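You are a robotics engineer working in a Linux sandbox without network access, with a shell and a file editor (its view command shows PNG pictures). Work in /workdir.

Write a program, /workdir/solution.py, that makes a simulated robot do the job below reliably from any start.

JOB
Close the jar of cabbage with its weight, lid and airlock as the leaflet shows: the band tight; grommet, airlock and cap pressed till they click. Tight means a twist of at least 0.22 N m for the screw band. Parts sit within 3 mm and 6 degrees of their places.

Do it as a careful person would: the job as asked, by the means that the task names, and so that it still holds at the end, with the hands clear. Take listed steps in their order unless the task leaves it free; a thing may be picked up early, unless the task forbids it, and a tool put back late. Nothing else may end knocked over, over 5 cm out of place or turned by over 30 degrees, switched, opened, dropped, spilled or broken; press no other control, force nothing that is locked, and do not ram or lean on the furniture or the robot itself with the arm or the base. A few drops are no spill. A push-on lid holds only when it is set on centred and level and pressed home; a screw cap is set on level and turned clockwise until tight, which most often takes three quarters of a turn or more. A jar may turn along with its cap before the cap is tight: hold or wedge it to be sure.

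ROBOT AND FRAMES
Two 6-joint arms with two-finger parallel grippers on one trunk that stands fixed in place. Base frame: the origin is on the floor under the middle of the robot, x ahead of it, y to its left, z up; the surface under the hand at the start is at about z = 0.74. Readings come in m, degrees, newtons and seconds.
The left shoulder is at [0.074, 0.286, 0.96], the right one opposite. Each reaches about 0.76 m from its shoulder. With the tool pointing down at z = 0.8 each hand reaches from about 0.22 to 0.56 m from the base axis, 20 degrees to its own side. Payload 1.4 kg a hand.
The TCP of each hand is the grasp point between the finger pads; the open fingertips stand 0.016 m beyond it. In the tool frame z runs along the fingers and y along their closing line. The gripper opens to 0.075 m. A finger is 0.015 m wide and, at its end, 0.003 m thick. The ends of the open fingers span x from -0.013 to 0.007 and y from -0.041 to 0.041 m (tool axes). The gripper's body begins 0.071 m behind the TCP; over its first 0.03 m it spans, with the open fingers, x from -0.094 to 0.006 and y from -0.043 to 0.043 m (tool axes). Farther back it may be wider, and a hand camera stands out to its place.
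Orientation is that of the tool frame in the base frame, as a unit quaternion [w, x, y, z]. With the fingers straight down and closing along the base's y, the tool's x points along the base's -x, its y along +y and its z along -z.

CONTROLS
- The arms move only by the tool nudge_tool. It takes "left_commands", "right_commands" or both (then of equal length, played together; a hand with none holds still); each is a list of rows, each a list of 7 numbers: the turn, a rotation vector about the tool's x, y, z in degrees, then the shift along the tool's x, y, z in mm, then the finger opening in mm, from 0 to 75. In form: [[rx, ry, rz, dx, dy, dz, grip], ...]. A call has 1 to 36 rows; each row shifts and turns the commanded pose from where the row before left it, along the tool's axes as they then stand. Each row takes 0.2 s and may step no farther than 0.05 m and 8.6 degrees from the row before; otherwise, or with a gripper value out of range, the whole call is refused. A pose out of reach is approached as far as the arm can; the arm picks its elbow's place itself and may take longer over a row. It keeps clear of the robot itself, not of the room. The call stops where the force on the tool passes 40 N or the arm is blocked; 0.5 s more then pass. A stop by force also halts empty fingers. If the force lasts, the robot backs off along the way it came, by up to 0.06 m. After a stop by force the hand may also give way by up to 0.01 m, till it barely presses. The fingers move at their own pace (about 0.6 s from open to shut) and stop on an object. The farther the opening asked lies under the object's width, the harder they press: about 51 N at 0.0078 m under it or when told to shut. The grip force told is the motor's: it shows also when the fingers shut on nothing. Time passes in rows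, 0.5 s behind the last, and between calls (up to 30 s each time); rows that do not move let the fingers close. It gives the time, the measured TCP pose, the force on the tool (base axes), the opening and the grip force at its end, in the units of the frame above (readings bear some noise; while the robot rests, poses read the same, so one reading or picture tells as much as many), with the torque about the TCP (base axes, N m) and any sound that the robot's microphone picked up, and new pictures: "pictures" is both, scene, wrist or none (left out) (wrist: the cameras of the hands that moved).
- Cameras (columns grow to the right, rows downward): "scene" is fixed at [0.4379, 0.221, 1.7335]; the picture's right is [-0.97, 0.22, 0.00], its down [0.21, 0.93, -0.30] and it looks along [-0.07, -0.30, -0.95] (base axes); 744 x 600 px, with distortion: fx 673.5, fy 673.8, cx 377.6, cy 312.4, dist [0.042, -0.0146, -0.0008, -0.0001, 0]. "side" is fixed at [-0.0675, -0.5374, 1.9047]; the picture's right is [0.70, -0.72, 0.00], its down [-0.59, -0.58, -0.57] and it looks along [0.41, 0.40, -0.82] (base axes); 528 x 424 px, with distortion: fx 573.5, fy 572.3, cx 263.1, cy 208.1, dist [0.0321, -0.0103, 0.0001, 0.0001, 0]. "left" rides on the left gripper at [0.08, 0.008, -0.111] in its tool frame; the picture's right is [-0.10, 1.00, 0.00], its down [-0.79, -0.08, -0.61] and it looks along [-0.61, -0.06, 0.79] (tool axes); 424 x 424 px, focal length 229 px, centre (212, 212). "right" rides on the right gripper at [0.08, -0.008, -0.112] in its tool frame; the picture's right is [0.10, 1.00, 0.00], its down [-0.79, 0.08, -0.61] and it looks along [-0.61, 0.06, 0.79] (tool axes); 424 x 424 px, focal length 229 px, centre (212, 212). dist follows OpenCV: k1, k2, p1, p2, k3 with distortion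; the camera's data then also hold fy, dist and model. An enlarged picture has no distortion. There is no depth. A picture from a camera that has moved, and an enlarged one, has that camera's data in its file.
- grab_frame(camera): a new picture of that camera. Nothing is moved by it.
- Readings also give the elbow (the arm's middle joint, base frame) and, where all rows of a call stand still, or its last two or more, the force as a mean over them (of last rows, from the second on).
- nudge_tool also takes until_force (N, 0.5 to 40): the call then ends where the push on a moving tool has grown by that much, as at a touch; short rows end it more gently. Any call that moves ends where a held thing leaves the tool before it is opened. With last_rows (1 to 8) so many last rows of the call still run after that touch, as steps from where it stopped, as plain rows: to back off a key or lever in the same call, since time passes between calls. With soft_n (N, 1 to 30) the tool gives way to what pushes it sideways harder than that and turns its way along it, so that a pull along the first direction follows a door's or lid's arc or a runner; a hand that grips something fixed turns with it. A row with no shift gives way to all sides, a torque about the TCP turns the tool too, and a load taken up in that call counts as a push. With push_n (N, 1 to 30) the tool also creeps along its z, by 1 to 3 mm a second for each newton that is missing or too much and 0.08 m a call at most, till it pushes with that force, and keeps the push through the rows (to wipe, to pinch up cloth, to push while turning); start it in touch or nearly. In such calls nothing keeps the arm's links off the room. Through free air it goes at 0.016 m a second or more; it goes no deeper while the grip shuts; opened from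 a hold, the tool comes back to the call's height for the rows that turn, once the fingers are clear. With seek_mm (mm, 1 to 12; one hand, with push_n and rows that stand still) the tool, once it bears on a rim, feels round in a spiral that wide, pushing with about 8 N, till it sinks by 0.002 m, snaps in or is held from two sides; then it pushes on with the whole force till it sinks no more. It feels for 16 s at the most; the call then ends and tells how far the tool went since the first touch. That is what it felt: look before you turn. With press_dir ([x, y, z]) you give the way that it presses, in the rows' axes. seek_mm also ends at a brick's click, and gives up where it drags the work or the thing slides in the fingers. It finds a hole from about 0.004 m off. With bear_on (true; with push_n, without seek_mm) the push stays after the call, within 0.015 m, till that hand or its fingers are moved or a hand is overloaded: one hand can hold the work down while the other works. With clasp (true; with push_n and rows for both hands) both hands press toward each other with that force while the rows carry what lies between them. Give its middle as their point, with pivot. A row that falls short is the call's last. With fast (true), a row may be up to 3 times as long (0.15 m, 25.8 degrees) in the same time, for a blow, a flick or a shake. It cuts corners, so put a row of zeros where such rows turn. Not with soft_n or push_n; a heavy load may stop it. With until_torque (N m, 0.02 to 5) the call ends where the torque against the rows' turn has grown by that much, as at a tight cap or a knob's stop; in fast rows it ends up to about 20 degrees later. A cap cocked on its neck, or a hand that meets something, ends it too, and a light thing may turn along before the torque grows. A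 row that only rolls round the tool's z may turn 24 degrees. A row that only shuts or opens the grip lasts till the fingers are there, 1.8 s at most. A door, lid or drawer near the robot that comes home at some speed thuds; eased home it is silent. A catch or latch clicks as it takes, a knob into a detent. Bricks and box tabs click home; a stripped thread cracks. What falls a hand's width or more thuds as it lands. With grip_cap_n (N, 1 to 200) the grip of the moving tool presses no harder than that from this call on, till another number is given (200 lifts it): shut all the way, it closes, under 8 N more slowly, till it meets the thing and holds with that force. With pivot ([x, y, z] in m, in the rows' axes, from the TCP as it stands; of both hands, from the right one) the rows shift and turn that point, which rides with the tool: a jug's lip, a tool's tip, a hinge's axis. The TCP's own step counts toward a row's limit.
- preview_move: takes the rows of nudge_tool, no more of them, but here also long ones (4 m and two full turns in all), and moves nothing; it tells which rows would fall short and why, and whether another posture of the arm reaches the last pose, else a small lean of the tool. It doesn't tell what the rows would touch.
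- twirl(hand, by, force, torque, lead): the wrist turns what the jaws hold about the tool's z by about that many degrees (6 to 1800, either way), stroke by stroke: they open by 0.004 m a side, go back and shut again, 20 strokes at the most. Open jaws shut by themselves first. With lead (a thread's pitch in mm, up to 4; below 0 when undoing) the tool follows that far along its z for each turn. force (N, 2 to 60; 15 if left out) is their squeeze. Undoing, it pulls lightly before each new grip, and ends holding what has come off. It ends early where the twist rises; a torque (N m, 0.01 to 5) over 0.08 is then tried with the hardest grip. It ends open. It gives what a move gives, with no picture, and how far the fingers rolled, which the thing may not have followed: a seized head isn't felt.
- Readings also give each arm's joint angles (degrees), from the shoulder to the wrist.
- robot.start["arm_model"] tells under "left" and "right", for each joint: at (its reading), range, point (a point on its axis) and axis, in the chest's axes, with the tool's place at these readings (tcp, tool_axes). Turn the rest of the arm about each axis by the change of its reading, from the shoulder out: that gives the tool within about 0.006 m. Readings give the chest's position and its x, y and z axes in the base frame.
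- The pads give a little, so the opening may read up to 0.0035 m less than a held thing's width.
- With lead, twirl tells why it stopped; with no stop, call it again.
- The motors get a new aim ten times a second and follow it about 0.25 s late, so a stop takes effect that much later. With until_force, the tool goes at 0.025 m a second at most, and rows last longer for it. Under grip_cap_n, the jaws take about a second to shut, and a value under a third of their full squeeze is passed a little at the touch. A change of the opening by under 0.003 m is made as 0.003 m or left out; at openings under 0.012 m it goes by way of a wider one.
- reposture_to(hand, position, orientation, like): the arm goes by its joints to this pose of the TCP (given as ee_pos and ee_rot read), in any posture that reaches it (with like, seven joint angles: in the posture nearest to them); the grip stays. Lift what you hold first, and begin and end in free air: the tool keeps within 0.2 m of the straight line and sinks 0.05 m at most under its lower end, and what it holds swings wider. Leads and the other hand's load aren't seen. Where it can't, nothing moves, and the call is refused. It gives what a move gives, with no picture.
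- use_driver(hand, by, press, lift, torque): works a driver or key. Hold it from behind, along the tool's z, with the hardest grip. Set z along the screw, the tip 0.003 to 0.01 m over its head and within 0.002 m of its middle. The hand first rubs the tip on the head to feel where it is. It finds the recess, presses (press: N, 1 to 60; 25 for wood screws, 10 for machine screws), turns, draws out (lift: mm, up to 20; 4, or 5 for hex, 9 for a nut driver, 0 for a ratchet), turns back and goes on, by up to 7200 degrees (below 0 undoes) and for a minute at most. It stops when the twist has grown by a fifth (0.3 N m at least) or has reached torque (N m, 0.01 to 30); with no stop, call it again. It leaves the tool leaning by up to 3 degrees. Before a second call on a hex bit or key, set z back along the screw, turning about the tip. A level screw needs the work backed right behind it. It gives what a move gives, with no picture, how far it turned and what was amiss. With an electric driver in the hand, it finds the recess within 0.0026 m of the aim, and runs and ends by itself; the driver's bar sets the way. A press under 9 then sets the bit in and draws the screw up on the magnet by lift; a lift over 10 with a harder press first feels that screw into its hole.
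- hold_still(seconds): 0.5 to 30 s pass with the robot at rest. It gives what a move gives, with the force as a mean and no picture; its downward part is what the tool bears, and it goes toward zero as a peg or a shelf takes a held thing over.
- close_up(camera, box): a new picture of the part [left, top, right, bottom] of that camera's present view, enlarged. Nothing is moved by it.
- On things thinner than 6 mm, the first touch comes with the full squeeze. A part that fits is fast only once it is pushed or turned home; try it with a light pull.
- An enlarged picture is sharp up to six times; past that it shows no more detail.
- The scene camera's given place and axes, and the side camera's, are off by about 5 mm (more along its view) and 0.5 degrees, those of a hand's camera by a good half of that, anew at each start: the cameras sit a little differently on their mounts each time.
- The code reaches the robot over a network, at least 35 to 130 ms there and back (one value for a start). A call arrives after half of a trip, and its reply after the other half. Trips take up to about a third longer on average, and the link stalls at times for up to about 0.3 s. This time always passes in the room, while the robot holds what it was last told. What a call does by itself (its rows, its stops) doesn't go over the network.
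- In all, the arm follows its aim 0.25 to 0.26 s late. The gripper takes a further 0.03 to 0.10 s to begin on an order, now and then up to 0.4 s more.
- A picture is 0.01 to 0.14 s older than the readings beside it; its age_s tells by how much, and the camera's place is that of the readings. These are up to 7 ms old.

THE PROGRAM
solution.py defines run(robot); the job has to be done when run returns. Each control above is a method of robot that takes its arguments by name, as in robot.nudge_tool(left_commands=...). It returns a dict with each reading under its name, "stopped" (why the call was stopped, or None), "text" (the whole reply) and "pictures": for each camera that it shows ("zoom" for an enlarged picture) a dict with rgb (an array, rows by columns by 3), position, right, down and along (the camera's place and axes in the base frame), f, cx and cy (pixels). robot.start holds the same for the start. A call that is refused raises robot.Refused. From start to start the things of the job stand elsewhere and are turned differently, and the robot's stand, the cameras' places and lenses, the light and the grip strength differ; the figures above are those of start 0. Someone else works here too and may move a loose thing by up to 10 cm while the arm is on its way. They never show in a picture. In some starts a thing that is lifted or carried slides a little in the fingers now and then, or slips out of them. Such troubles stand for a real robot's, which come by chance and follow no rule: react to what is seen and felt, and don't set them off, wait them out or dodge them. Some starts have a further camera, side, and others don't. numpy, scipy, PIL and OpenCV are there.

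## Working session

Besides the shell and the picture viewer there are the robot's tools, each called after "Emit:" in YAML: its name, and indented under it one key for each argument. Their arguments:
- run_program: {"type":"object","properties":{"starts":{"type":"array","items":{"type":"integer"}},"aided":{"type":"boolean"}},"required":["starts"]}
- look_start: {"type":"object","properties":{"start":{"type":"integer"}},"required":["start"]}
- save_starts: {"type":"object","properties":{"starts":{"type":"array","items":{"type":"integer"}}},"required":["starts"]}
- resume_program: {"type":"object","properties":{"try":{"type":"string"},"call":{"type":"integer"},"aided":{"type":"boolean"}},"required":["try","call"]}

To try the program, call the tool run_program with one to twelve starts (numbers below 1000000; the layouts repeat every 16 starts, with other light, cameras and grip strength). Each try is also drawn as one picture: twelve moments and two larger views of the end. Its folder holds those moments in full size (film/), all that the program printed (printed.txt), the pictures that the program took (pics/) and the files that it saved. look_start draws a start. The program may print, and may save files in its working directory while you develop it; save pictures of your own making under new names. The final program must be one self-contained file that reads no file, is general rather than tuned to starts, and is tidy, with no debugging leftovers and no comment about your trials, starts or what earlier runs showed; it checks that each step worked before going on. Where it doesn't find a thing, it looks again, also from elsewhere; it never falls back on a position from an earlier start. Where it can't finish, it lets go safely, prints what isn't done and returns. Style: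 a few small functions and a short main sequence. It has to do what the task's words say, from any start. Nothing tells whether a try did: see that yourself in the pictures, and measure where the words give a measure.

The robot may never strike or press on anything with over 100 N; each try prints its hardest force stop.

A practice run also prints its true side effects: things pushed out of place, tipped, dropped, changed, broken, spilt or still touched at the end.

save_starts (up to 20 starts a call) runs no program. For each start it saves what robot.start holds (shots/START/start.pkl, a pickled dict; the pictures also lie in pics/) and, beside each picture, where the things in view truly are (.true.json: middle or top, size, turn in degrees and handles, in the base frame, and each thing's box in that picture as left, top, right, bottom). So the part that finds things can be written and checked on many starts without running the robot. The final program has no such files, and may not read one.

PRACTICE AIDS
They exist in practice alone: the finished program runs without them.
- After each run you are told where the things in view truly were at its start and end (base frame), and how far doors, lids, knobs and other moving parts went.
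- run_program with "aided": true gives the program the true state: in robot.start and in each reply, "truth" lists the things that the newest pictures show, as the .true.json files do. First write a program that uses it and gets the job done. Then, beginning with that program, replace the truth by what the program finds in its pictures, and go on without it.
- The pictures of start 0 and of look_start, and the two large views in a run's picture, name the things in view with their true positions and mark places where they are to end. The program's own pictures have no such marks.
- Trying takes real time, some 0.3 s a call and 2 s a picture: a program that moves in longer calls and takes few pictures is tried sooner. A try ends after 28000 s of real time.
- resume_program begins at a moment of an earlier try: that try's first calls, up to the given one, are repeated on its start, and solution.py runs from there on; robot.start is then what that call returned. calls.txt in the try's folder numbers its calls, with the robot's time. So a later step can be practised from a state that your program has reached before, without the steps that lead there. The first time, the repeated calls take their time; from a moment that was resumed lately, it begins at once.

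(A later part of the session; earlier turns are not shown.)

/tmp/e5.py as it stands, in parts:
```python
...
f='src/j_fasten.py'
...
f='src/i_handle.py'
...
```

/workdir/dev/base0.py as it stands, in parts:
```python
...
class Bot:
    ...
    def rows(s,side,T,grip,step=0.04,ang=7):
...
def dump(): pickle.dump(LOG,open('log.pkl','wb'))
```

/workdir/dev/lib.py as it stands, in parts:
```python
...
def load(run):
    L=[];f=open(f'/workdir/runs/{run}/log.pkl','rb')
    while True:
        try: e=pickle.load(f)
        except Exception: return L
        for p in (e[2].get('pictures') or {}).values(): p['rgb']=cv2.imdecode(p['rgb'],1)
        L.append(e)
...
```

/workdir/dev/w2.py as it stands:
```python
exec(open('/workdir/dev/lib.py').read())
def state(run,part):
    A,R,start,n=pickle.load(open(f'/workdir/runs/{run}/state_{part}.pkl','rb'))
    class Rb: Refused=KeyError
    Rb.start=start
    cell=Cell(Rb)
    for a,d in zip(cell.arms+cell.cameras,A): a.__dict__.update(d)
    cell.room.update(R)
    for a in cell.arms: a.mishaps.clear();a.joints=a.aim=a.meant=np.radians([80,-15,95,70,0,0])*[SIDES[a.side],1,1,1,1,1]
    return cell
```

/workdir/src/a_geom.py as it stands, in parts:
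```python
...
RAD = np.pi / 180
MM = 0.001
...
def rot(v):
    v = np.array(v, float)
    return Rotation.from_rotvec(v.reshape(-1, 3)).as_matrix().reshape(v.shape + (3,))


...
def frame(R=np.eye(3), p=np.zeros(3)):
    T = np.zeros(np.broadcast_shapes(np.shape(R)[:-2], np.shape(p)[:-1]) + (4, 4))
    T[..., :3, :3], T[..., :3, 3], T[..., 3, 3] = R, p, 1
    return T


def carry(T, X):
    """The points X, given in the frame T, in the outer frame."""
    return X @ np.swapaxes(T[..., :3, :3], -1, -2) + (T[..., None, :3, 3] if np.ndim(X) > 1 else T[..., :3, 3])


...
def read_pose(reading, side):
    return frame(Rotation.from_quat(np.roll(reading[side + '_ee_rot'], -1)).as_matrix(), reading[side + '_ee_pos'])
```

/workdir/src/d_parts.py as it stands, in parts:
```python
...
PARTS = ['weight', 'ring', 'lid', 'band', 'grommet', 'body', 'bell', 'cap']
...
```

```bash
cd /workdir; python3 - <<'EOF'
import ast,builtins,symtable
src=open('solution.py').read();t=ast.parse(src)
top={n.name for n in t.body if isinstance(n,(ast.FunctionDef,ast.ClassDef))}
for n in t.body:
    if isinstance(n,ast.Assign): top|={x.id for tg in n.targets for x in ast.walk(tg) if isinstance(x,ast.Name)}
    if isinstance(n,(ast.Import,ast.ImportFrom)): top|={a.asname or a.name for a in n.names}
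used={x.id for x in ast.walk(t) if isinstance(x,ast.Name) and isinstance(x.ctx,ast.Load)}
print('unused',top-used)
def walk(s):
    for y in s.get_symbols():
        if y.is_global() and y.is_referenced() and y.get_name() not in top and not hasattr(builtins,y.get_name()): print('undefined',s.get_name(),y.get_name())
    for c in s.get_children(): walk(c)
walk(symtable.symtable(src,'s','exec'))
attrs={x.attr for x in ast.walk(t) if isinstance(x,ast.Attribute)}
print([f.name for c in t.body if isinstance(c,ast.ClassDef) for f in c.body if isinstance(f,ast.FunctionDef) and f.name not in attrs and not f.name.startswith('__')])
EOF
```

```text
unused {'run'}
[]
```

Emit:
run_program:
  starts: [179,180,181,182,183,184,185,186,187,188,189,190]

```text
start 179: the program ran to its end; ended at 1486 s after 1015 calls; force stops 0; side effects: none; picture: runs/067_start179/film.png
truly, at the start (base frame, m): fermenting jar middle [0.417, -0.059, 0.821], turned 156.0 degrees; clay weight middle [0.401, 0.056, 0.768], turned -164.0 degrees; sealing ring middle [0.425, 0.173, 0.762], turned -88.0 degrees; pierced lid middle [0.336, 0.078, 0.766], turned -88.0 degrees; float bell middle [0.511, -0.255, 0.756], turned -114.0 degrees; screw band middle [0.309, 0.223, 0.762], turned 56.0 degrees; rubber grommet middle [0.412, -0.177, 0.748], turned 91.0 degrees; airlock body middle [0.535, -0.396, 0.757], turned 15.0 degrees; airlock cap middle [0.355, -0.312, 0.759], turned -153.0 degrees; airlock board middle [0.43, -0.26, 0.749], turned -90.0 degrees; lid board middle [0.381, 0.126, 0.749], turned -88.0 degrees
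truly, at the end (base frame, m): fermenting jar middle [0.416, -0.059, 0.821], turned 148.0 degrees; clay weight middle [0.415, -0.059, 0.888], turned 174.0 degrees; sealing ring middle [0.415, -0.059, 0.901], turned -131.0 degrees; pierced lid middle [0.415, -0.059, 0.909], turned -111.0 degrees; float bell middle [0.415, -0.06, 0.955], turned -78.0 degrees; screw band middle [0.416, -0.059, 0.9], turned 116.0 degrees; rubber grommet middle [0.415, -0.059, 0.918], turned 41.0 degrees; airlock body middle [0.415, -0.059, 0.949], turned 119.0 degrees; airlock cap middle [0.415, -0.059, 0.984], turned -123.0 degrees
the jar is closed

start 180: the program ran to its end; ended at 1623 s after 1052 calls; force stops 0; side effects: none; picture: runs/067_start180/film.png
truly, at the start (base frame, m): fermenting jar middle [0.478, -0.079, 0.821], turned -3.0 degrees; clay weight middle [0.532, 0.103, 0.768], turned -52.0 degrees; sealing ring middle [0.512, 0.196, 0.762], turned 101.0 degrees; pierced lid middle [0.454, 0.036, 0.766], turned -65.0 degrees; float bell middle [0.512, -0.275, 0.774], turned -86.0 degrees; screw band middle [0.414, 0.114, 0.768], turned 180.0 degrees; rubber grommet middle [0.412, -0.223, 0.758], turned -88.0 degrees; airlock body middle [0.411, -0.382, 0.757], turned -111.0 degrees; airlock cap middle [0.332, -0.279, 0.746], turned -163.0 degrees; airlock board middle [0.449, -0.258, 0.749], turned -88.0 degrees; lid board middle [0.49, 0.128, 0.749], turned -72.0 degrees
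truly, at the end (base frame, m): fermenting jar middle [0.48, -0.08, 0.821], turned -13.0 degrees; clay weight middle [0.481, -0.08, 0.888], turned -74.0 degrees; sealing ring middle [0.479, -0.08, 0.901], turned 77.0 degrees; pierced lid middle [0.48, -0.08, 0.909], turned -89.0 degrees; float bell middle [0.481, -0.079, 0.955], turned -61.0 degrees; screw band middle [0.48, -0.08, 0.9], turned -41.0 degrees; rubber grommet middle [0.48, -0.08, 0.918], turned -46.0 degrees; airlock body middle [0.48, -0.08, 0.949], turned -157.0 degrees; airlock cap middle [0.48, -0.08, 0.984], turned 66.0 degrees
ring: the ring is not where it was
grommet: the right arm does not reach
grommet: the right arm has no clear way
the jar is closed

start 181: the program ran to its end; ended at 1494 s after 956 calls; force stops 0; side effects: none; picture: runs/067_start181/film.png
truly, at the start (base frame, m): fermenting jar middle [0.402, -0.076, 0.821], turned -90.0 degrees; clay weight middle [0.439, 0.07, 0.768], turned -146.0 degrees; sealing ring middle [0.495, 0.211, 0.759], turned 119.0 degrees; pierced lid middle [0.351, 0.115, 0.766], turned -9.0 degrees; float bell middle [0.417, -0.177, 0.756], turned -102.0 degrees; screw band middle [0.388, 0.182, 0.768], turned -101.0 degrees; rubber grommet middle [0.376, -0.223, 0.758], turned -92.0 degrees; airlock body middle [0.318, -0.214, 0.757], turned -171.0 degrees; airlock cap middle [0.38, -0.336, 0.759], turned 109.0 degrees; airlock board middle [0.411, -0.26, 0.749], turned -92.0 degrees; lid board middle [0.425, 0.128, 0.749], turned -101.0 degrees
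truly, at the end (base frame, m): fermenting jar middle [0.403, -0.081, 0.821], turned -102.0 degrees; clay weight middle [0.405, -0.081, 0.888], turned -169.0 degrees; sealing ring middle [0.404, -0.08, 0.901], turned 2.0 degrees; pierced lid middle [0.404, -0.08, 0.909], turned -41.0 degrees; float bell middle [0.404, -0.082, 0.955], turned -91.0 degrees; screw band middle [0.403, -0.081, 0.9], turned 36.0 degrees; rubber grommet middle [0.404, -0.08, 0.918], turned -72.0 degrees; airlock body middle [0.404, -0.08, 0.949], turned -156.0 degrees; airlock cap middle [0.404, -0.08, 0.984], turned -151.0 degrees
lid: the fingers did not get the lid
the jar is closed

start 182: the program ran to its end; ended at 2047 s after 1497 calls; force stops 0; side effects: none; picture: runs/067_start182/film.png
truly, at the start (base frame, m): fermenting jar middle [0.479, -0.064, 0.821], turned -13.0 degrees; clay weight middle [0.53, 0.143, 0.768], turned -139.0 degrees; sealing ring middle [0.531, 0.245, 0.762], turned -130.0 degrees; pierced lid middle [0.442, 0.045, 0.753], turned -100.0 degrees; float bell middle [0.318, -0.264, 0.751], turned -91.0 degrees; screw band middle [0.391, 0.146, 0.763], turned -151.0 degrees; rubber grommet middle [0.515, -0.238, 0.749], turned 107.0 degrees; airlock body middle [0.422, -0.399, 0.757], turned 7.0 degrees; airlock cap middle [0.415, -0.339, 0.758], turned 0.0 degrees; airlock board middle [0.43, -0.26, 0.749], turned -90.0 degrees; lid board middle [0.492, 0.162, 0.749], turned -82.0 degrees
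truly, at the end (base frame, m): fermenting jar middle [0.48, -0.063, 0.821], turned -23.0 degrees; clay weight middle [0.479, -0.062, 0.888], turned -161.0 degrees; pierced lid middle [0.479, -0.062, 0.909], turned -96.0 degrees; float bell middle [0.478, -0.063, 0.955], turned 12.0 degrees; screw band middle [0.48, -0.063, 0.9], turned -14.0 degrees; rubber grommet middle [0.479, -0.062, 0.918], turned 153.0 degrees; airlock body middle [0.479, -0.062, 0.949], turned -141.0 degrees; airlock cap middle [0.479, -0.062, 0.984], turned 105.0 degrees
bell: the bell does not go in
bell: the bell does not go in
the jar is closed

start 183: the program ran to its end; ended at 1587 s after 1085 calls; force stops 0; side effects: none; picture: runs/067_start183/film.png
truly, at the start (base frame, m): fermenting jar middle [0.401, 0.013, 0.821], turned -57.0 degrees; clay weight middle [0.476, 0.182, 0.768], turned 29.0 degrees; sealing ring middle [0.46, 0.324, 0.762], turned 63.0 degrees; pierced lid middle [0.342, 0.145, 0.753], turned 109.0 degrees; float bell middle [0.437, -0.055, 0.751], turned -174.0 degrees; screw band middle [0.307, 0.344, 0.761], turned -21.0 degrees; rubber grommet middle [0.271, -0.116, 0.748], turned 88.0 degrees; airlock body middle [0.492, -0.294, 0.757], turned 124.0 degrees; airlock cap middle [0.416, -0.144, 0.764], turned 63.0 degrees; airlock board middle [0.38, -0.16, 0.749], turned -90.0 degrees; lid board middle [0.402, 0.257, 0.749], turned -87.0 degrees; airlock leaflet middle [0.68, 0.061, 0.873], turned -75.0 degrees
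truly, at the end (base frame, m): fermenting jar middle [0.403, 0.016, 0.821], turned -66.0 degrees; clay weight middle [0.404, 0.015, 0.888], turned -3.0 degrees; sealing ring middle [0.404, 0.015, 0.901], turned 14.0 degrees; pierced lid middle [0.404, 0.016, 0.909], turned 128.0 degrees; float bell middle [0.404, 0.016, 0.955], turned 130.0 degrees; screw band middle [0.403, 0.016, 0.9], turned 24.0 degrees; rubber grommet middle [0.404, 0.016, 0.918], turned -18.0 degrees; airlock body middle [0.404, 0.016, 0.949], turned -1.0 degrees; airlock cap middle [0.404, 0.016, 0.984], turned 76.0 degrees
grommet: the fingers did not get the grommet
the jar is closed

start 184: the program ran to its end; ended at 1753 s after 1290 calls; force stops 0; side effects: none; picture: runs/067_start184/film.png
truly, at the start (base frame, m): fermenting jar middle [0.528, -0.034, 0.821], turned -158.0 degrees; clay weight middle [0.62, 0.16, 0.761], turned -74.0 degrees; sealing ring middle [0.545, 0.216, 0.762], turned -118.0 degrees; pierced lid middle [0.446, 0.14, 0.766], turned 117.0 degrees; float bell middle [0.438, -0.164, 0.774], turned -83.0 degrees; screw band middle [0.52, 0.331, 0.763], turned 61.0 degrees; rubber grommet middle [0.404, -0.177, 0.758], turned -83.0 degrees; airlock body middle [0.581, -0.172, 0.757], turned 96.0 degrees; airlock cap middle [0.422, -0.265, 0.764], turned 84.0 degrees; airlock board middle [0.444, -0.209, 0.749], turned -83.0 degrees; lid board middle [0.504, 0.214, 0.749], turned -63.0 degrees
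truly, at the end (base frame, m): fermenting jar middle [0.528, -0.033, 0.821], turned -166.0 degrees; clay weight middle [0.529, -0.032, 0.888], turned -89.0 degrees; sealing ring middle [0.528, -0.033, 0.901], turned -149.0 degrees; pierced lid middle [0.529, -0.033, 0.909], turned 98.0 degrees; float bell middle [0.529, -0.034, 0.955], turned -68.0 degrees; screw band middle [0.528, -0.033, 0.9], turned 133.0 degrees; rubber grommet middle [0.529, -0.033, 0.918], turned -72.0 degrees; airlock body middle [0.529, -0.033, 0.949], turned 114.0 degrees; airlock cap middle [0.529, -0.033, 0.984], turned 110.0 degrees
the jar is closed

start 185: the program ran to its end; ended at 1407 s after 1028 calls; force stops 0; side effects: none; picture: runs/067_start185/film.png
truly, at the start (base frame, m): fermenting jar middle [0.407, -0.085, 0.821], turned 157.0 degrees; clay weight middle [0.447, 0.1, 0.768], turned 89.0 degrees; sealing ring middle [0.397, 0.184, 0.762], turned -112.0 degrees; pierced lid middle [0.298, 0.109, 0.766], turned -134.0 degrees; float bell middle [0.347, -0.3, 0.756], turned 10.0 degrees; screw band middle [0.272, 0.216, 0.761], turned -24.0 degrees; rubber grommet middle [0.362, -0.18, 0.748], turned 105.0 degrees; airlock body middle [0.543, -0.265, 0.757], turned 129.0 degrees; airlock cap middle [0.419, -0.305, 0.764], turned 151.0 degrees; airlock board middle [0.43, -0.26, 0.749], turned -90.0 degrees; lid board middle [0.376, 0.147, 0.749], turned -78.0 degrees; airlock leaflet middle [0.706, -0.204, 0.873], turned -80.0 degrees
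truly, at the end (base frame, m): fermenting jar middle [0.405, -0.084, 0.821], turned 147.0 degrees; clay weight middle [0.404, -0.085, 0.888], turned 55.0 degrees; sealing ring middle [0.405, -0.084, 0.901], turned -142.0 degrees; pierced lid middle [0.404, -0.084, 0.909], turned -168.0 degrees; float bell middle [0.404, -0.083, 0.955], turned 69.0 degrees; screw band middle [0.405, -0.084, 0.9], turned 44.0 degrees; rubber grommet middle [0.404, -0.084, 0.918], turned -156.0 degrees; airlock body middle [0.404, -0.084, 0.949], turned -152.0 degrees; airlock cap middle [0.404, -0.084, 0.984], turned -174.0 degrees
the jar is closed

start 186: the program ran to its end; ended at 1352 s after 932 calls; force stops 0; side effects: none; picture: runs/067_start186/film.png
truly, at the start (base frame, m): fermenting jar middle [0.491, 0.033, 0.821], turned 24.0 degrees; clay weight middle [0.485, 0.172, 0.768], turned -84.0 degrees; sealing ring middle [0.454, 0.286, 0.762], turned -164.0 degrees; pierced lid middle [0.393, 0.163, 0.766], turned -84.0 degrees; float bell middle [0.434, -0.144, 0.774], turned 45.0 degrees; screw band middle [0.384, 0.254, 0.768], turned -84.0 degrees; rubber grommet middle [0.394, -0.124, 0.758], turned -90.0 degrees; airlock body middle [0.493, -0.259, 0.757], turned -99.0 degrees; airlock cap middle [0.372, -0.19, 0.764], turned 33.0 degrees; airlock board middle [0.43, -0.16, 0.749], turned -90.0 degrees; lid board middle [0.434, 0.213, 0.749], turned -84.0 degrees
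truly, at the end (base frame, m): fermenting jar middle [0.44, 0.043, 0.821], turned 23.0 degrees; clay weight middle [0.44, 0.043, 0.888], turned -111.0 degrees; sealing ring middle [0.44, 0.043, 0.901], turned 156.0 degrees; pierced lid middle [0.44, 0.043, 0.909], turned -104.0 degrees; float bell middle [0.441, 0.043, 0.955], turned 66.0 degrees; screw band middle [0.44, 0.043, 0.9], turned 51.0 degrees; rubber grommet middle [0.44, 0.043, 0.918], turned -73.0 degrees; airlock body middle [0.44, 0.043, 0.949], turned -156.0 degrees; airlock cap middle [0.44, 0.043, 0.984], turned 66.0 degrees
the jar is closed

start 187: the program ran to its end; ended at 1339 s after 895 calls; force stops 0; side effects: none; picture: runs/067_start187/film.png
truly, at the start (base frame, m): fermenting jar middle [0.44, 0.082, 0.821], turned 120.0 degrees; clay weight middle [0.503, 0.226, 0.768], turned -53.0 degrees; sealing ring middle [0.525, 0.319, 0.762], turned -178.0 degrees; pierced lid middle [0.408, 0.265, 0.766], turned 63.0 degrees; float bell middle [0.506, -0.042, 0.774], turned -164.0 degrees; screw band middle [0.413, 0.415, 0.763], turned 8.0 degrees; rubber grommet middle [0.42, -0.081, 0.758], turned -76.0 degrees; airlock body middle [0.507, -0.133, 0.781], turned -76.0 degrees; airlock cap middle [0.437, -0.151, 0.764], turned -76.0 degrees; airlock board middle [0.463, -0.107, 0.749], turned -76.0 degrees; lid board middle [0.458, 0.31, 0.749], turned -113.0 degrees
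truly, at the end (base frame, m): fermenting jar middle [0.441, 0.085, 0.821], turned 110.0 degrees; clay weight middle [0.441, 0.084, 0.888], turned -85.0 degrees; sealing ring middle [0.441, 0.085, 0.901], turned 148.0 degrees; pierced lid middle [0.441, 0.085, 0.909], turned 28.0 degrees; float bell middle [0.44, 0.084, 0.955], turned -178.0 degrees; screw band middle [0.441, 0.085, 0.9], turned 75.0 degrees; rubber grommet middle [0.441, 0.085, 0.918], turned -72.0 degrees; airlock body middle [0.441, 0.085, 0.949], turned -40.0 degrees; airlock cap middle [0.441, 0.085, 0.984], turned -66.0 degrees
ring: the ring is not where it was
the jar is closed

start 188: the program ran to its end; ended at 1547 s after 1132 calls; force stops 0; side effects: none; picture: runs/067_start188/film.png
truly, at the start (base frame, m): fermenting jar middle [0.438, -0.021, 0.821], turned -20.0 degrees; clay weight middle [0.487, 0.099, 0.768], turned 41.0 degrees; sealing ring middle [0.567, 0.173, 0.762], turned -41.0 degrees; pierced lid middle [0.415, 0.177, 0.766], turned -109.0 degrees; float bell middle [0.538, -0.185, 0.774], turned -157.0 degrees; screw band middle [0.473, 0.289, 0.764], turned -15.0 degrees; rubber grommet middle [0.397, -0.156, 0.748], turned 71.0 degrees; airlock body middle [0.6, -0.325, 0.757], turned 48.0 degrees; airlock cap middle [0.45, -0.21, 0.764], turned 83.0 degrees; lid board middle [0.493, 0.178, 0.749], turned -118.0 degrees; airlock board middle [0.48, -0.21, 0.749], turned -90.0 degrees
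truly, at the end (base frame, m): fermenting jar middle [0.438, -0.021, 0.821], turned -26.0 degrees; clay weight middle [0.438, -0.02, 0.888], turned 23.0 degrees; sealing ring middle [0.438, -0.021, 0.901], turned -142.0 degrees; pierced lid middle [0.439, -0.021, 0.909], turned -127.0 degrees; float bell middle [0.438, -0.021, 0.955], turned -134.0 degrees; screw band middle [0.438, -0.021, 0.9], turned 66.0 degrees; rubber grommet middle [0.439, -0.021, 0.918], turned 108.0 degrees; airlock body middle [0.439, -0.021, 0.949], turned 40.0 degrees; airlock cap middle [0.439, -0.021, 0.984], turned 106.0 degrees
truly, parts that move: pizza box right side turns from 90 (shut) to 0 (open) degrees: 0 at the start, 0 to 0 on the way, 0 at the end; pizza box right front ear turns from 90 (shut) to 0 (open) degrees: -0 at the start, -0 to -0 on the way, -0 at the end; pizza box right back ear turns from 90 (shut) to 0 (open) degrees: 0 at the start, 0 to 0 on the way, 0 at the end
ring: the ring is not seen in the fingers
ring: the left arm does not reach
the jar is closed

start 189: the program ran to its end; ended at 1445 s after 934 calls; force stops 0; side effects: none; picture: runs/067_start189/film.png
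truly, at the start (base frame, m): fermenting jar middle [0.568, -0.128, 0.821], turned -14.0 degrees; clay weight middle [0.61, 0.067, 0.768], turned 160.0 degrees; sealing ring middle [0.54, 0.174, 0.762], turned 158.0 degrees; pierced lid middle [0.468, 0.041, 0.766], turned 166.0 degrees; float bell middle [0.562, -0.24, 0.774], turned 83.0 degrees; screw band middle [0.438, 0.148, 0.768], turned 118.0 degrees; rubber grommet middle [0.497, -0.275, 0.758], turned -88.0 degrees; airlock body middle [0.593, -0.445, 0.757], turned -167.0 degrees; airlock cap middle [0.512, -0.328, 0.764], turned -137.0 degrees; airlock board middle [0.534, -0.309, 0.749], turned -88.0 degrees; lid board middle [0.517, 0.087, 0.749], turned -71.0 degrees
truly, at the end (base frame, m): fermenting jar middle [0.57, -0.127, 0.821], turned -29.0 degrees; clay weight middle [0.57, -0.127, 0.888], turned 131.0 degrees; sealing ring middle [0.571, -0.127, 0.901], turned 112.0 degrees; pierced lid middle [0.571, -0.126, 0.909], turned 145.0 degrees; float bell middle [0.57, -0.126, 0.955], turned 97.0 degrees; screw band middle [0.57, -0.127, 0.9], turned -108.0 degrees; rubber grommet middle [0.571, -0.126, 0.918], turned -64.0 degrees; airlock body middle [0.571, -0.126, 0.949], turned -48.0 degrees; airlock cap middle [0.571, -0.126, 0.984], turned -113.0 degrees
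truly, parts that move: pizza box right side turns from 90 (shut) to 0 (open) degrees: 0 at the start, 0 to 0 on the way, 0 at the end
the jar is closed

start 190: the program ran to its end; ended at 4252 s after 2012 calls; force stops 0; side effects: kraut grommet on the floor; picture: runs/067_start190/film.png
truly, at the start (base frame, m): fermenting jar middle [0.488, -0.047, 0.821], turned -85.0 degrees; clay weight middle [0.55, 0.105, 0.761], turned -115.0 degrees; sealing ring middle [0.505, 0.195, 0.762], turned -137.0 degrees; pierced lid middle [0.394, 0.086, 0.766], turned -108.0 degrees; float bell middle [0.368, -0.197, 0.751], turned 103.0 degrees; screw band middle [0.343, 0.243, 0.762], turned 32.0 degrees; rubber grommet middle [0.577, -0.244, 0.748], turned -64.0 degrees; airlock body middle [0.506, -0.244, 0.781], turned -90.0 degrees; airlock cap middle [0.443, -0.264, 0.764], turned -147.0 degrees; lid board middle [0.445, 0.177, 0.749], turned -72.0 degrees; airlock board middle [0.47, -0.208, 0.749], turned -90.0 degrees
truly, at the end (base frame, m): fermenting jar middle [0.487, -0.045, 0.821], turned -93.0 degrees; clay weight middle [0.488, -0.046, 0.888], turned -100.0 degrees; sealing ring middle [0.487, -0.045, 0.901], turned -169.0 degrees; pierced lid middle [0.487, -0.045, 0.909], turned -119.0 degrees; float bell middle [0.368, -0.197, 0.751], turned 103.0 degrees; screw band middle [0.487, -0.045, 0.9], turned 136.0 degrees; rubber grommet middle [0.389, 0.241, 0.009], turned -71.0 degrees; airlock body middle [0.506, -0.244, 0.781], turned -90.0 degrees; airlock cap middle [0.443, -0.264, 0.764], turned -147.0 degrees
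truly, parts that move: pizza box right side turns from 90 (shut) to 0 (open) degrees: 0 at the start, 0 to 0 on the way, 0 at the end; pizza box right front ear turns from 90 (shut) to 0 (open) degrees: -0 at the start, -0 to -0 on the way, -0 at the end; pizza box right back ear turns from 90 (shut) to 0 (open) degrees: 0 at the start, 0 to 0 on the way, 0 at the end
grommet: the grommet is not seen on the jar
grommet: the right arm was stopped: stopped in row 36 (right hand): the held thing left the tool; the commanded pose is now the measured one
grommet: the grommet is not seen on the jar
grommet: the grommet was not found
grommet: the grommet is not seen on the jar
grommet: the grommet was not found
grommet: the grommet is not seen on the jar
grommet: the grommet was not found
grommet: the grommet is not seen on the jar
grommet: the grommet was not found
grommet: the grommet is not seen on the jar
grommet: the grommet was not found
grommet: the grommet is not seen on the jar
grommet: the grommet was not found
grommet: the grommet is not seen on the jar
grommet: the grommet was not found
grommet: the grommet is not seen on the jar
grommet: the grommet was not found
grommet: the grommet is not seen on the jar
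grommet: the grommet was not found
grommet: the grommet is not seen on the jar
grommet: the grommet was not found
grommet: the grommet is not seen on the jar
grommet: the grommet was not found
grommet: the grommet is not seen on the jar
grommet: the grommet was not found
grommet: the grommet is not seen on the jar
grommet: the grommet was not found
grommet: the grommet is not seen on the jar
grommet: the grommet was not found
grommet: the grommet is not seen on the jar
grommet: the grommet was not found
grommet: the grommet is not seen on the jar
grommet: the grommet was not found
grommet: the grommet is not seen on the jar
grommet: the grommet was not found
grommet: the grommet is not seen on the jar
grommet: the grommet was not found
grommet: the grommet is not seen on the jar
grommet: the grommet was not found
the grommet could not be put in place; not done: grommet, body, bell, cap
```

```bash
cd /workdir; ls runs | tail -13; cmp solution.py runs/067_start190/solution.py && echo same; cat dev/b5.py | head -40; grep -n "left the tool\|thud" runs/067_start190/calls.txt | head; sed -n 1,3p runs/067_start190/calls.txt | cut -c1-200
```

```text
066_start174
067_start179
067_start180
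067_start181
067_start182
067_start183
067_start184
067_start185
067_start186
067_start187
067_start188
067_start189
067_start190
same
exec(open('/workdir/dev/lib.py').read())
def pic(d,n):
    p=json.load(open(f'{d}/pics/{n:03d}_zoom.json'));p['rgb']=cv2.imread(f'{d}/pics/{n:03d}_zoom.png')[...,::-1].copy();return View(p)
def bell(d,ns,xy,cap=True,ims=None):
    room=Room(jar=frame(p=np.r_[xy,TABLE+.081]))
    for k in PARTS[:8 if cap else 7]: room[k]=seat_pose(room,k,SEATS[k].home)
    views=[];sh=[]
    for n in ns:
        v=pic(d,n);stack,T=room.without('bell').stack()
        tried=sweep(v,stack,[shifted(turned(T,t*v.R[:,2],T[:3,3]),unit(T[:3,3]-v.eye)*z) for z in np.linspace(-.04,.04,9) for t in (-.1,-.05,0,.05,.1)],.05,.3)
        m=max((fit([v],stack,S,belief(.01,.1)) for S in tried[:4]),key=lambda m:m.evidence)
        m=fit([v],stack,m.pose,belief(.01,.1),slack=.8*MM)
        v.camera=T@np.linalg.inv(m.pose)@v.camera;views.append(v);sh.append(round(m.share,2))
    b=measure(views,room,'bell',5*MM)
    if ims is not None: ims+=[dots(v,SHAPES['bell'],b.pose,crop=2.2,size=300,more=[(SHAPES['body'],room['body'])]) for v in views]
    o=(b.pose-room['bell'])[:3,3]/MM
    return f'off {o.round(1)} = {norm(o[:2]):.1f} tilt {angle(b.pose[:3,2],UP)/RAD:.1f} share {b.share:.2f} {sh}'
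if __name__=='__main__':
    XY=eval(sys.argv[2]);ims=[]
    for s,xy in XY.items():
        d=f'/workdir/runs/{sys.argv[1]}_start{s}';ns=sorted(int(os.path.basename(f).split('_')[0]) for f in glob.glob(d+'/pics/*_zoom.png'))[-2:]
        print(s,bell(d,ns,xy,True,ims),flush=True)
    mont(ims,'/tmp/m.png',6,300,[s for s in XY for _ in (0,1)])
1 7.8 s nudge_tool
2 11.8 s nudge_tool
3 11.9 s close_up
```

View /workdir/runs/067_start182/film.png

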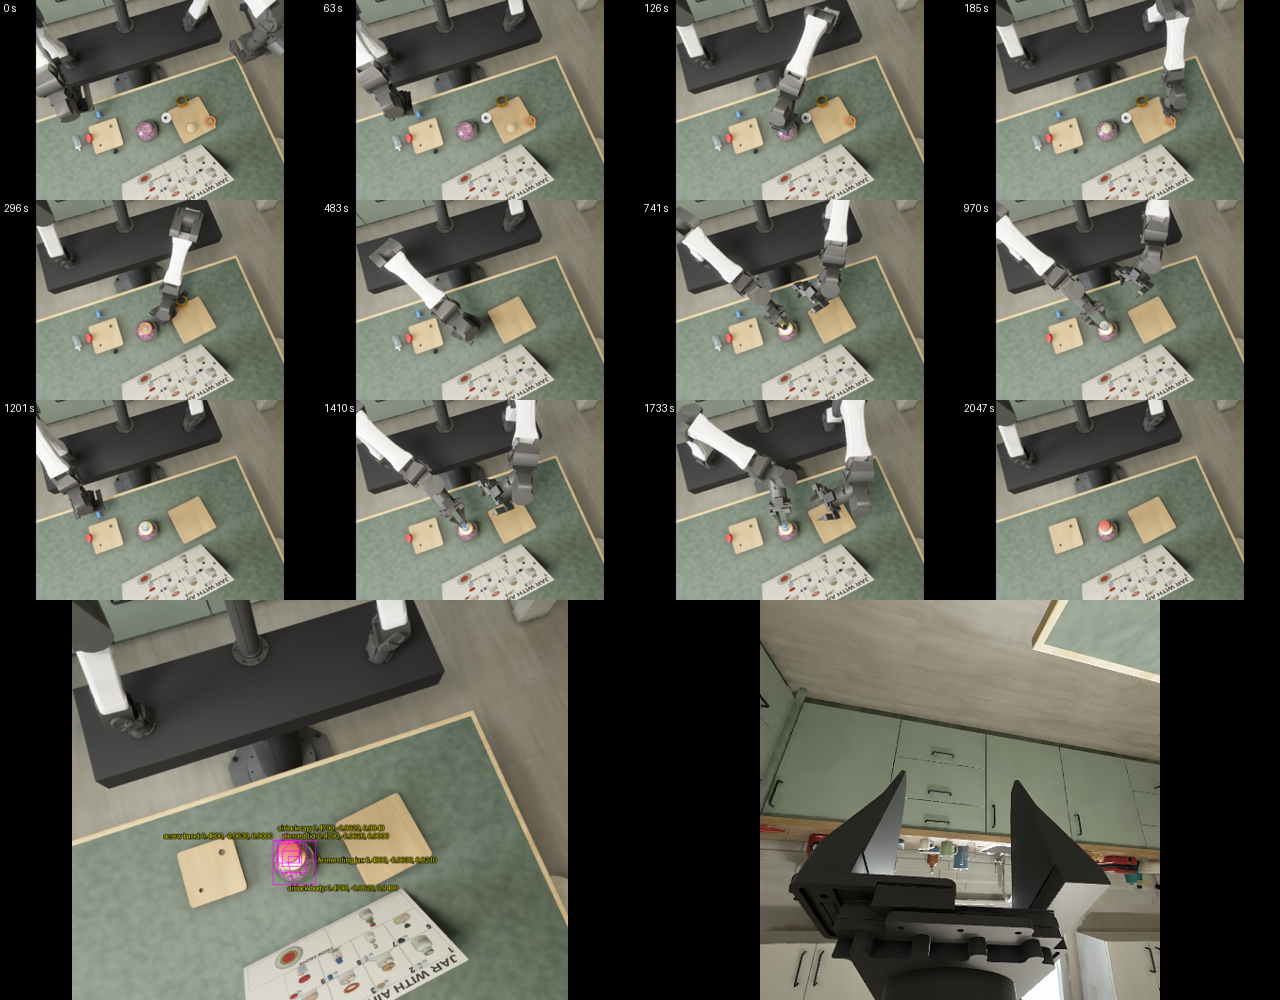

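View /workdir/runs/067_start190/film.png

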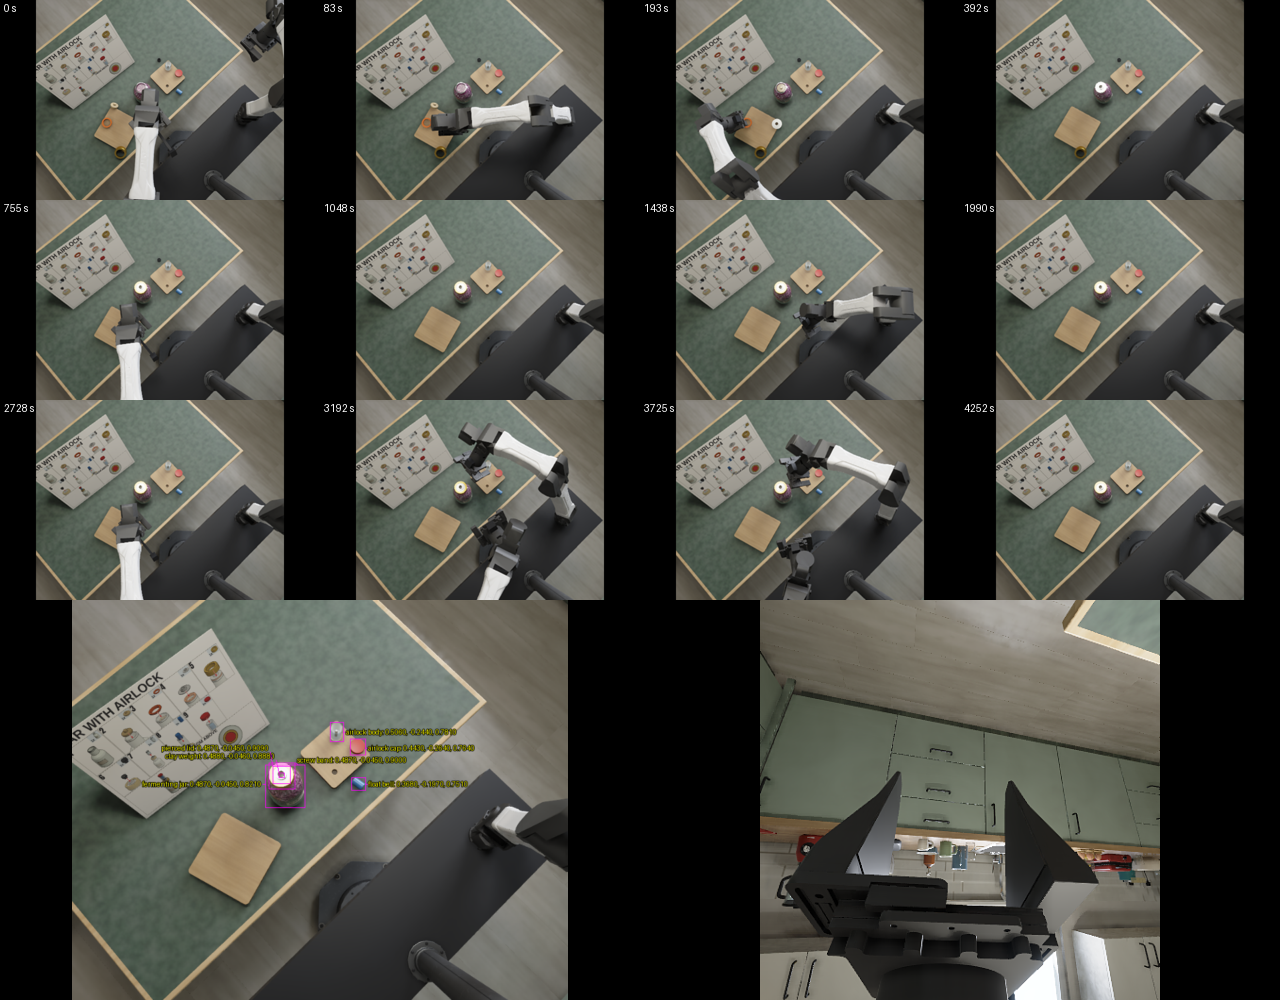

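```bash
cd /workdir; export OMP_NUM_THREADS=1; timeout 500 python3 dev/b5.py 067 "{179:(.415,-.059),180:(.48,-.08),181:(.404,-.08),182:(.479,-.062),183:(.404,.016),184:(.529,-.033),185:(.404,-.084),186:(.44,.043),187:(.441,.085),188:(.439,-.021),189:(.571,-.126)}"
```

```text
179 off [-0.3 -0.8  0.6] = 0.9 tilt 0.3 share 0.70 [np.float64(0.74), np.float64(0.73)]
180 off [1.2 0.6 0.7] = 1.3 tilt 1.1 share 0.68 [np.float64(0.79), np.float64(0.7)]
181 off [ 0.1 -1.5  0.8] = 1.5 tilt 1.2 share 0.72 [np.float64(0.72), np.float64(0.7)]
182 off [-0.7 -0.7  0.5] = 1.0 tilt 0.6 share 0.58 [np.float64(0.7), np.float64(0.71)]
183 off [0.5 0.2 0.7] = 0.6 tilt 0.3 share 0.58 [np.float64(0.69), np.float64(0.72)]
184 off [ 0.2 -0.9  0.7] = 1.0 tilt 0.6 share 0.73 [np.float64(0.72), np.float64(0.68)]
185 off [0.  1.4 0.8] = 1.4 tilt 1.0 share 0.63 [np.float64(0.75), np.float64(0.71)]
186 off [1.1 0.7 0.6] = 1.3 tilt 0.4 share 0.73 [np.float64(0.8), np.float64(0.74)]
187 off [-1.5 -1.3  0.6] = 1.9 tilt 0.5 share 0.74 [np.float64(0.76), np.float64(0.74)]
188 off [-0.4 -0.2  0.8] = 0.4 tilt 1.5 share 0.65 [np.float64(0.71), np.float64(0.64)]
189 off [-0.8  0.3  0.8] = 0.9 tilt 0.6 share 0.64 [np.float64(0.7), np.float64(0.64)]
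```

View /workdir/runs/067_start186/film.png

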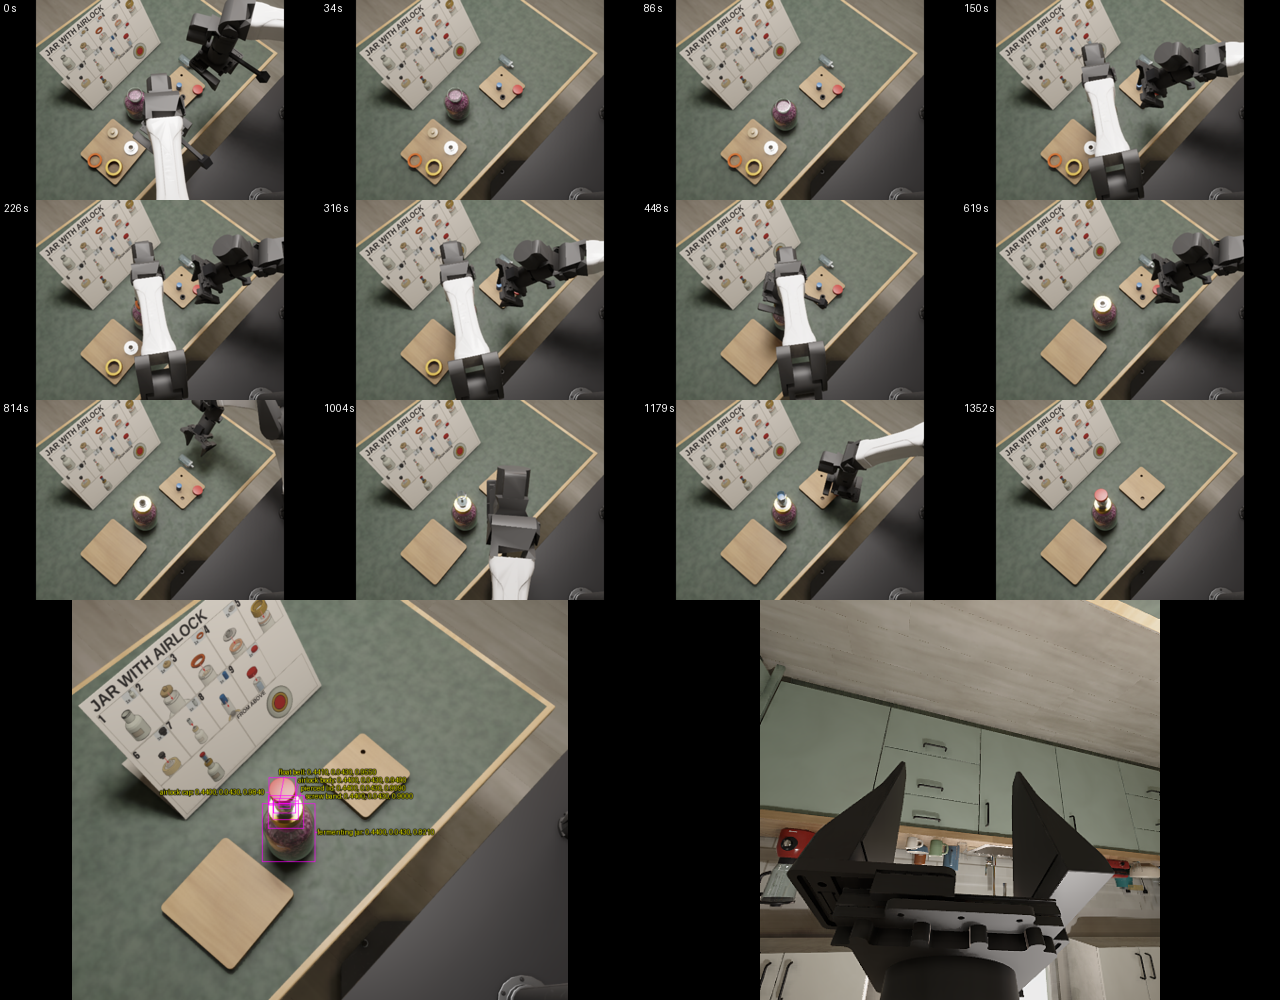

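```bash
cd /workdir; ls runs/067_start190; grep -n -i "stop\|left the" runs/067_start190/calls.txt | head; awk '$2>780 && $2<1010' runs/067_start190/calls.txt | tr '\n' ';' | sed 's/nudge_tool/n/g;s/close_up/c/g' | cut -c1-3000
```

```text
calls.txt
film
film.png
pics
printed.txt
solution.py
474 797.3 s n;475 798.1 s n;476 798.2 s c;477 798.5 s c;478 800.2 s n;479 801.4 s n;480 802.2 s n;481 803.0 s n;482 803.8 s n;483 804.6 s n;484 806.0 s n;485 806.9 s n;486 808.7 s n;487 816.6 s n;488 817.4 s n;489 818.2 s n;490 826.0 s n;491 827.2 s n;492 827.3 s c;493 827.6 s c;494 835.4 s n;495 837.0 s n;496 844.6 s n;497 844.6 s c;498 846.0 s c;499 848.4 s n;500 849.2 s n;501 857.0 s n;502 858.5 s n;503 865.8 s n;504 865.8 s c;505 866.1 s c;506 866.3 s c;507 867.3 s c;508 868.2 s c;509 869.3 s c;510 870.3 s c;511 871.2 s c;512 879.1 s n;513 880.3 s n;514 880.4 s c;515 880.5 s c;516 890.4 s n;517 891.9 s n;518 892.0 s c;519 899.9 s n;520 900.6 s n;521 900.7 s c;522 900.8 s c;523 910.8 s n;524 911.6 s n;525 911.6 s c;526 916.3 s n;527 916.4 s c;528 916.5 s c;529 917.2 s c;530 917.9 s c;531 918.6 s c;532 919.2 s c;533 924.5 s n;534 924.6 s c;535 932.4 s n;536 933.4 s n;537 933.5 s c;538 933.9 s c;539 941.9 s n;540 942.0 s c;541 942.2 s c;542 943.1 s c;543 944.2 s c;544 952.7 s n;545 952.8 s c;546 960.6 s n;547 960.7 s c;548 961.0 s c;549 972.4 s n;550 972.4 s c;551 980.3 s n;552 980.4 s c;553 980.7 s c;554 988.3 s n;555 988.4 s c;556 988.6 s c;557 989.2 s c;558 989.8 s c;559 990.6 s c;560 991.2 s c;561 995.0 s n;562 995.0 s c;563 995.2 s c;564 995.9 s c;565 996.5 s c;566 997.2 s c;567 997.9 s c;568 999.4 s n;569 1000.1 s n;570 1007.5 s n;571 1007.6 s c;572 1007.9 s c;
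```

```bash
cd /workdir; awk '$2>1005 && $2<1290' runs/067_start190/calls.txt | tr '\n' ';' | sed 's/nudge_tool/n/g;s/close_up/c/g;s/ s / /g' | cut -c1-2500; ls runs/067_start190/pics | wc -l;  ls runs/067_start190/pics | sed -n '1,6p'; ls runs/067_start190/film
```

```text
570 1007.5 n;571 1007.6 c;572 1007.9 c;573 1015.8 n;574 1017.7 n;575 1024.5 n;576 1024.6 c;577 1025.9 c;578 1028.2 n;579 1029.0 n;580 1036.8 n;581 1039.0 n;582 1045.6 n;583 1045.6 c;584 1045.9 c;585 1046.9 c;586 1047.9 c;587 1048.0 c;588 1049.0 c;589 1050.0 c;590 1050.9 c;591 1052.0 c;592 1053.0 c;593 1060.9 n;594 1062.5 n;595 1062.6 c;596 1062.7 c;597 1073.0 n;598 1074.6 n;599 1074.7 c;600 1082.6 n;601 1084.2 n;602 1084.3 c;603 1084.4 c;604 1094.9 n;605 1096.5 n;606 1096.5 c;607 1104.4 n;608 1104.5 c;609 1104.6 c;610 1112.2 n;611 1112.2 c;612 1112.4 c;613 1113.0 c;614 1113.6 c;615 1114.3 c;616 1115.0 c;617 1119.0 n;618 1119.0 c;619 1119.2 c;620 1120.0 c;621 1121.1 c;622 1129.3 n;623 1129.4 c;624 1137.3 n;625 1137.4 c;626 1137.7 c;627 1148.3 n;628 1149.1 n;629 1149.2 c;630 1157.1 n;631 1157.9 n;632 1157.9 c;633 1158.2 c;634 1166.5 n;635 1166.6 c;636 1166.7 c;637 1167.5 c;638 1168.2 c;639 1169.1 c;640 1169.8 c;641 1173.9 n;642 1174.0 c;643 1174.1 c;644 1174.9 c;645 1175.6 c;646 1176.3 c;647 1177.0 c;648 1178.7 n;649 1179.4 n;650 1186.8 n;651 1186.9 c;652 1187.2 c;653 1195.0 n;654 1196.8 n;655 1204.0 n;656 1204.1 c;657 1205.5 c;658 1207.9 n;659 1208.7 n;660 1216.5 n;661 1218.3 n;662 1225.5 n;663 1225.5 c;664 1225.8 c;665 1226.9 c;666 1227.1 c;667 1228.0 c;668 1228.9 c;669 1229.8 c;670 1230.7 c;671 1231.7 c;672 1239.6 n;673 1241.4 n;674 1241.5 c;675 1241.6 c;676 1251.9 n;677 1253.7 n;678 1253.7 c;679 1261.6 n;680 1261.7 c;681 1261.8 c;682 1271.9 n;683 1272.0 c;684 1279.9 n;685 1280.0 c;686 1280.1 c;687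 1288.1 n;688 1288.2 c;689 1288.3 c;690 1289.1 c;691 1289.9 c;
2168
000_left.json
000_left.png
000_right.json
000_right.png
000_scene.json
000_scene.png
00_0s.png
01_83s.png
02_193s.png
03_392s.png
04_755s.png
05_1048s.png
06_1438s.png
07_1990s.png
08_2728s.png
09_3192s.png
10_3725s.png
11_4252s.png
```

```bash
cd /workdir; cat > dev/carry.py <<'EOF'
exec(open('/workdir/dev/w2.py').read())
def recs(p):
    with open(p,'rb') as f:
        while True:
            try: yield pickle.load(f)
            except EOFError: return
out=[]
for d in sorted(sum([glob.glob(f'/workdir/runs/{r}') for r in sys.argv[1:]],[])):
    starts={p:pickle.load(open(f'{d}/state_{p}.pkl','rb'))[3] for p in PARTS if os.path.exists(f'{d}/state_{p}.pkl')}
    prev=None;cur=None
    for i,(nm,kw,e) in enumerate(recs(d+'/log.pkl')):
        if nm=='nudge_tool' and prev is not None:
            side='left' if 'left_commands' in kw else 'right';rows=np.array(kw[side+'_commands'])
            if prev[side+'_grip_force']>3 and prev[side+'_width']>.001 and np.abs(rows[:,3:6]).sum()>60:
                T=read_pose(prev,side);P=[]
                for r in rows: T=T@frame(rot(r[:3]*RAD),r[3:6]*MM);P.append(T[:3,3])
                part=[p for p,n in starts.items() if n<i][-1]
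                out.append((d[-12:],i,part,np.array(P),e['stopped']))
        if 'left_ee_pos' in e: prev=e
pickle.dump(out,open('/tmp/carry.pkl','wb'))
import collections
n=np.array([len(o[3]) for o in out]);mx=np.array([o[3][:,0].min() for o in out]);mz=np.array([o[3][:,2].max() for o in out])
print(len(out),'rows',np.percentile(n,[10,50,90,100]),'minx',np.percentile(mx,[0,2,10,50]),'maxz',np.percentile(mz,[10,50,90,100]))
A=np.concatenate([o[3] for o in out]);print('rows with x<.25,.3,.35',[(A[:,0]<x).mean().round(3) for x in(.25,.3,.35)],'z>1.0,1.05,1.1',[(A[:,2]>z).mean().round(3) for z in (1,1.05,1.1)])
for o in out:
    if len(o[3])>=34 or o[3][:,0].min()<.27 or o[4]: print(o[0],o[1],o[2],len(o[3]),'minx',o[3][:,0].min().round(2),'maxz',o[3][:,2].max().round(2),'end',o[3][-1].round(2),(o[4] or '')[:60])
EOF
OMP_NUM_THREADS=1 timeout 550 python3 dev/carry.py '056_start*' '062_start*'
```

```text
456 rows [ 5. 10. 25. 36.] minx [0.21 0.29 0.33 0.41] maxz [0.89 0.96 1.05 1.14]
rows with x<.25,.3,.35 [np.float64(0.003), np.float64(0.016), np.float64(0.1)] z>1.0,1.05,1.1 [np.float64(0.123), np.float64(0.044), np.float64(0.014)]
056_start148 1023 cap 36 minx 0.31 maxz 0.98 end [0.44 0.15 0.94] 
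056_start151 464 grommet 36 minx 0.21 maxz 1.14 end [0.36 0.2  0.86] stopped in row 6 (right hand): the held thing left the tool;
056_start152 668 body 36 minx 0.34 maxz 1.14 end [ 0.35 -0.06  0.83] 
056_start154 685 body 31 minx 0.33 maxz 1.04 end [0.49 0.03 0.99] stopped in row 19 (right hand): the held thing left the tool
056_start158 497 grommet 36 minx 0.36 maxz 1.12 end [0.39 0.09 1.05] 
062_start159 64 weight 36 minx 0.33 maxz 1.14 end [ 0.38 -0.4   1.06] 
062_start159 796 bell 17 minx 0.26 maxz 1.06 end [ 0.42 -0.09  1.04] 
062_start160 154 ring 15 minx 0.4 maxz 0.95 end [ 0.4  -0.04  0.93] stopped in row 11 (right hand): the held thing left the tool
062_start161 671 body 36 minx 0.31 maxz 1.13 end [ 0.31 -0.12  0.79] 
062_start162 837 bell 35 minx 0.4 maxz 1.03 end [ 0.45 -0.11  1.01] 
062_start164 937 cap 36 minx 0.21 maxz 1.13 end [0.31 0.03 1.01] 
062_start164 938 cap 17 minx 0.32 maxz 1.01 end [0.44 0.17 0.83] stopped in row 7 (left hand): the held thing left the tool; 
062_start167 519 grommet 33 minx 0.27 maxz 0.99 end [0.37 0.22 0.81] 
062_start167 828 bell 36 minx 0.32 maxz 1.14 end [0.35 0.16 0.95] 
062_start168 662 body 36 minx 0.26 maxz 1.14 end [ 0.34 -0.03  0.9 ] 
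```

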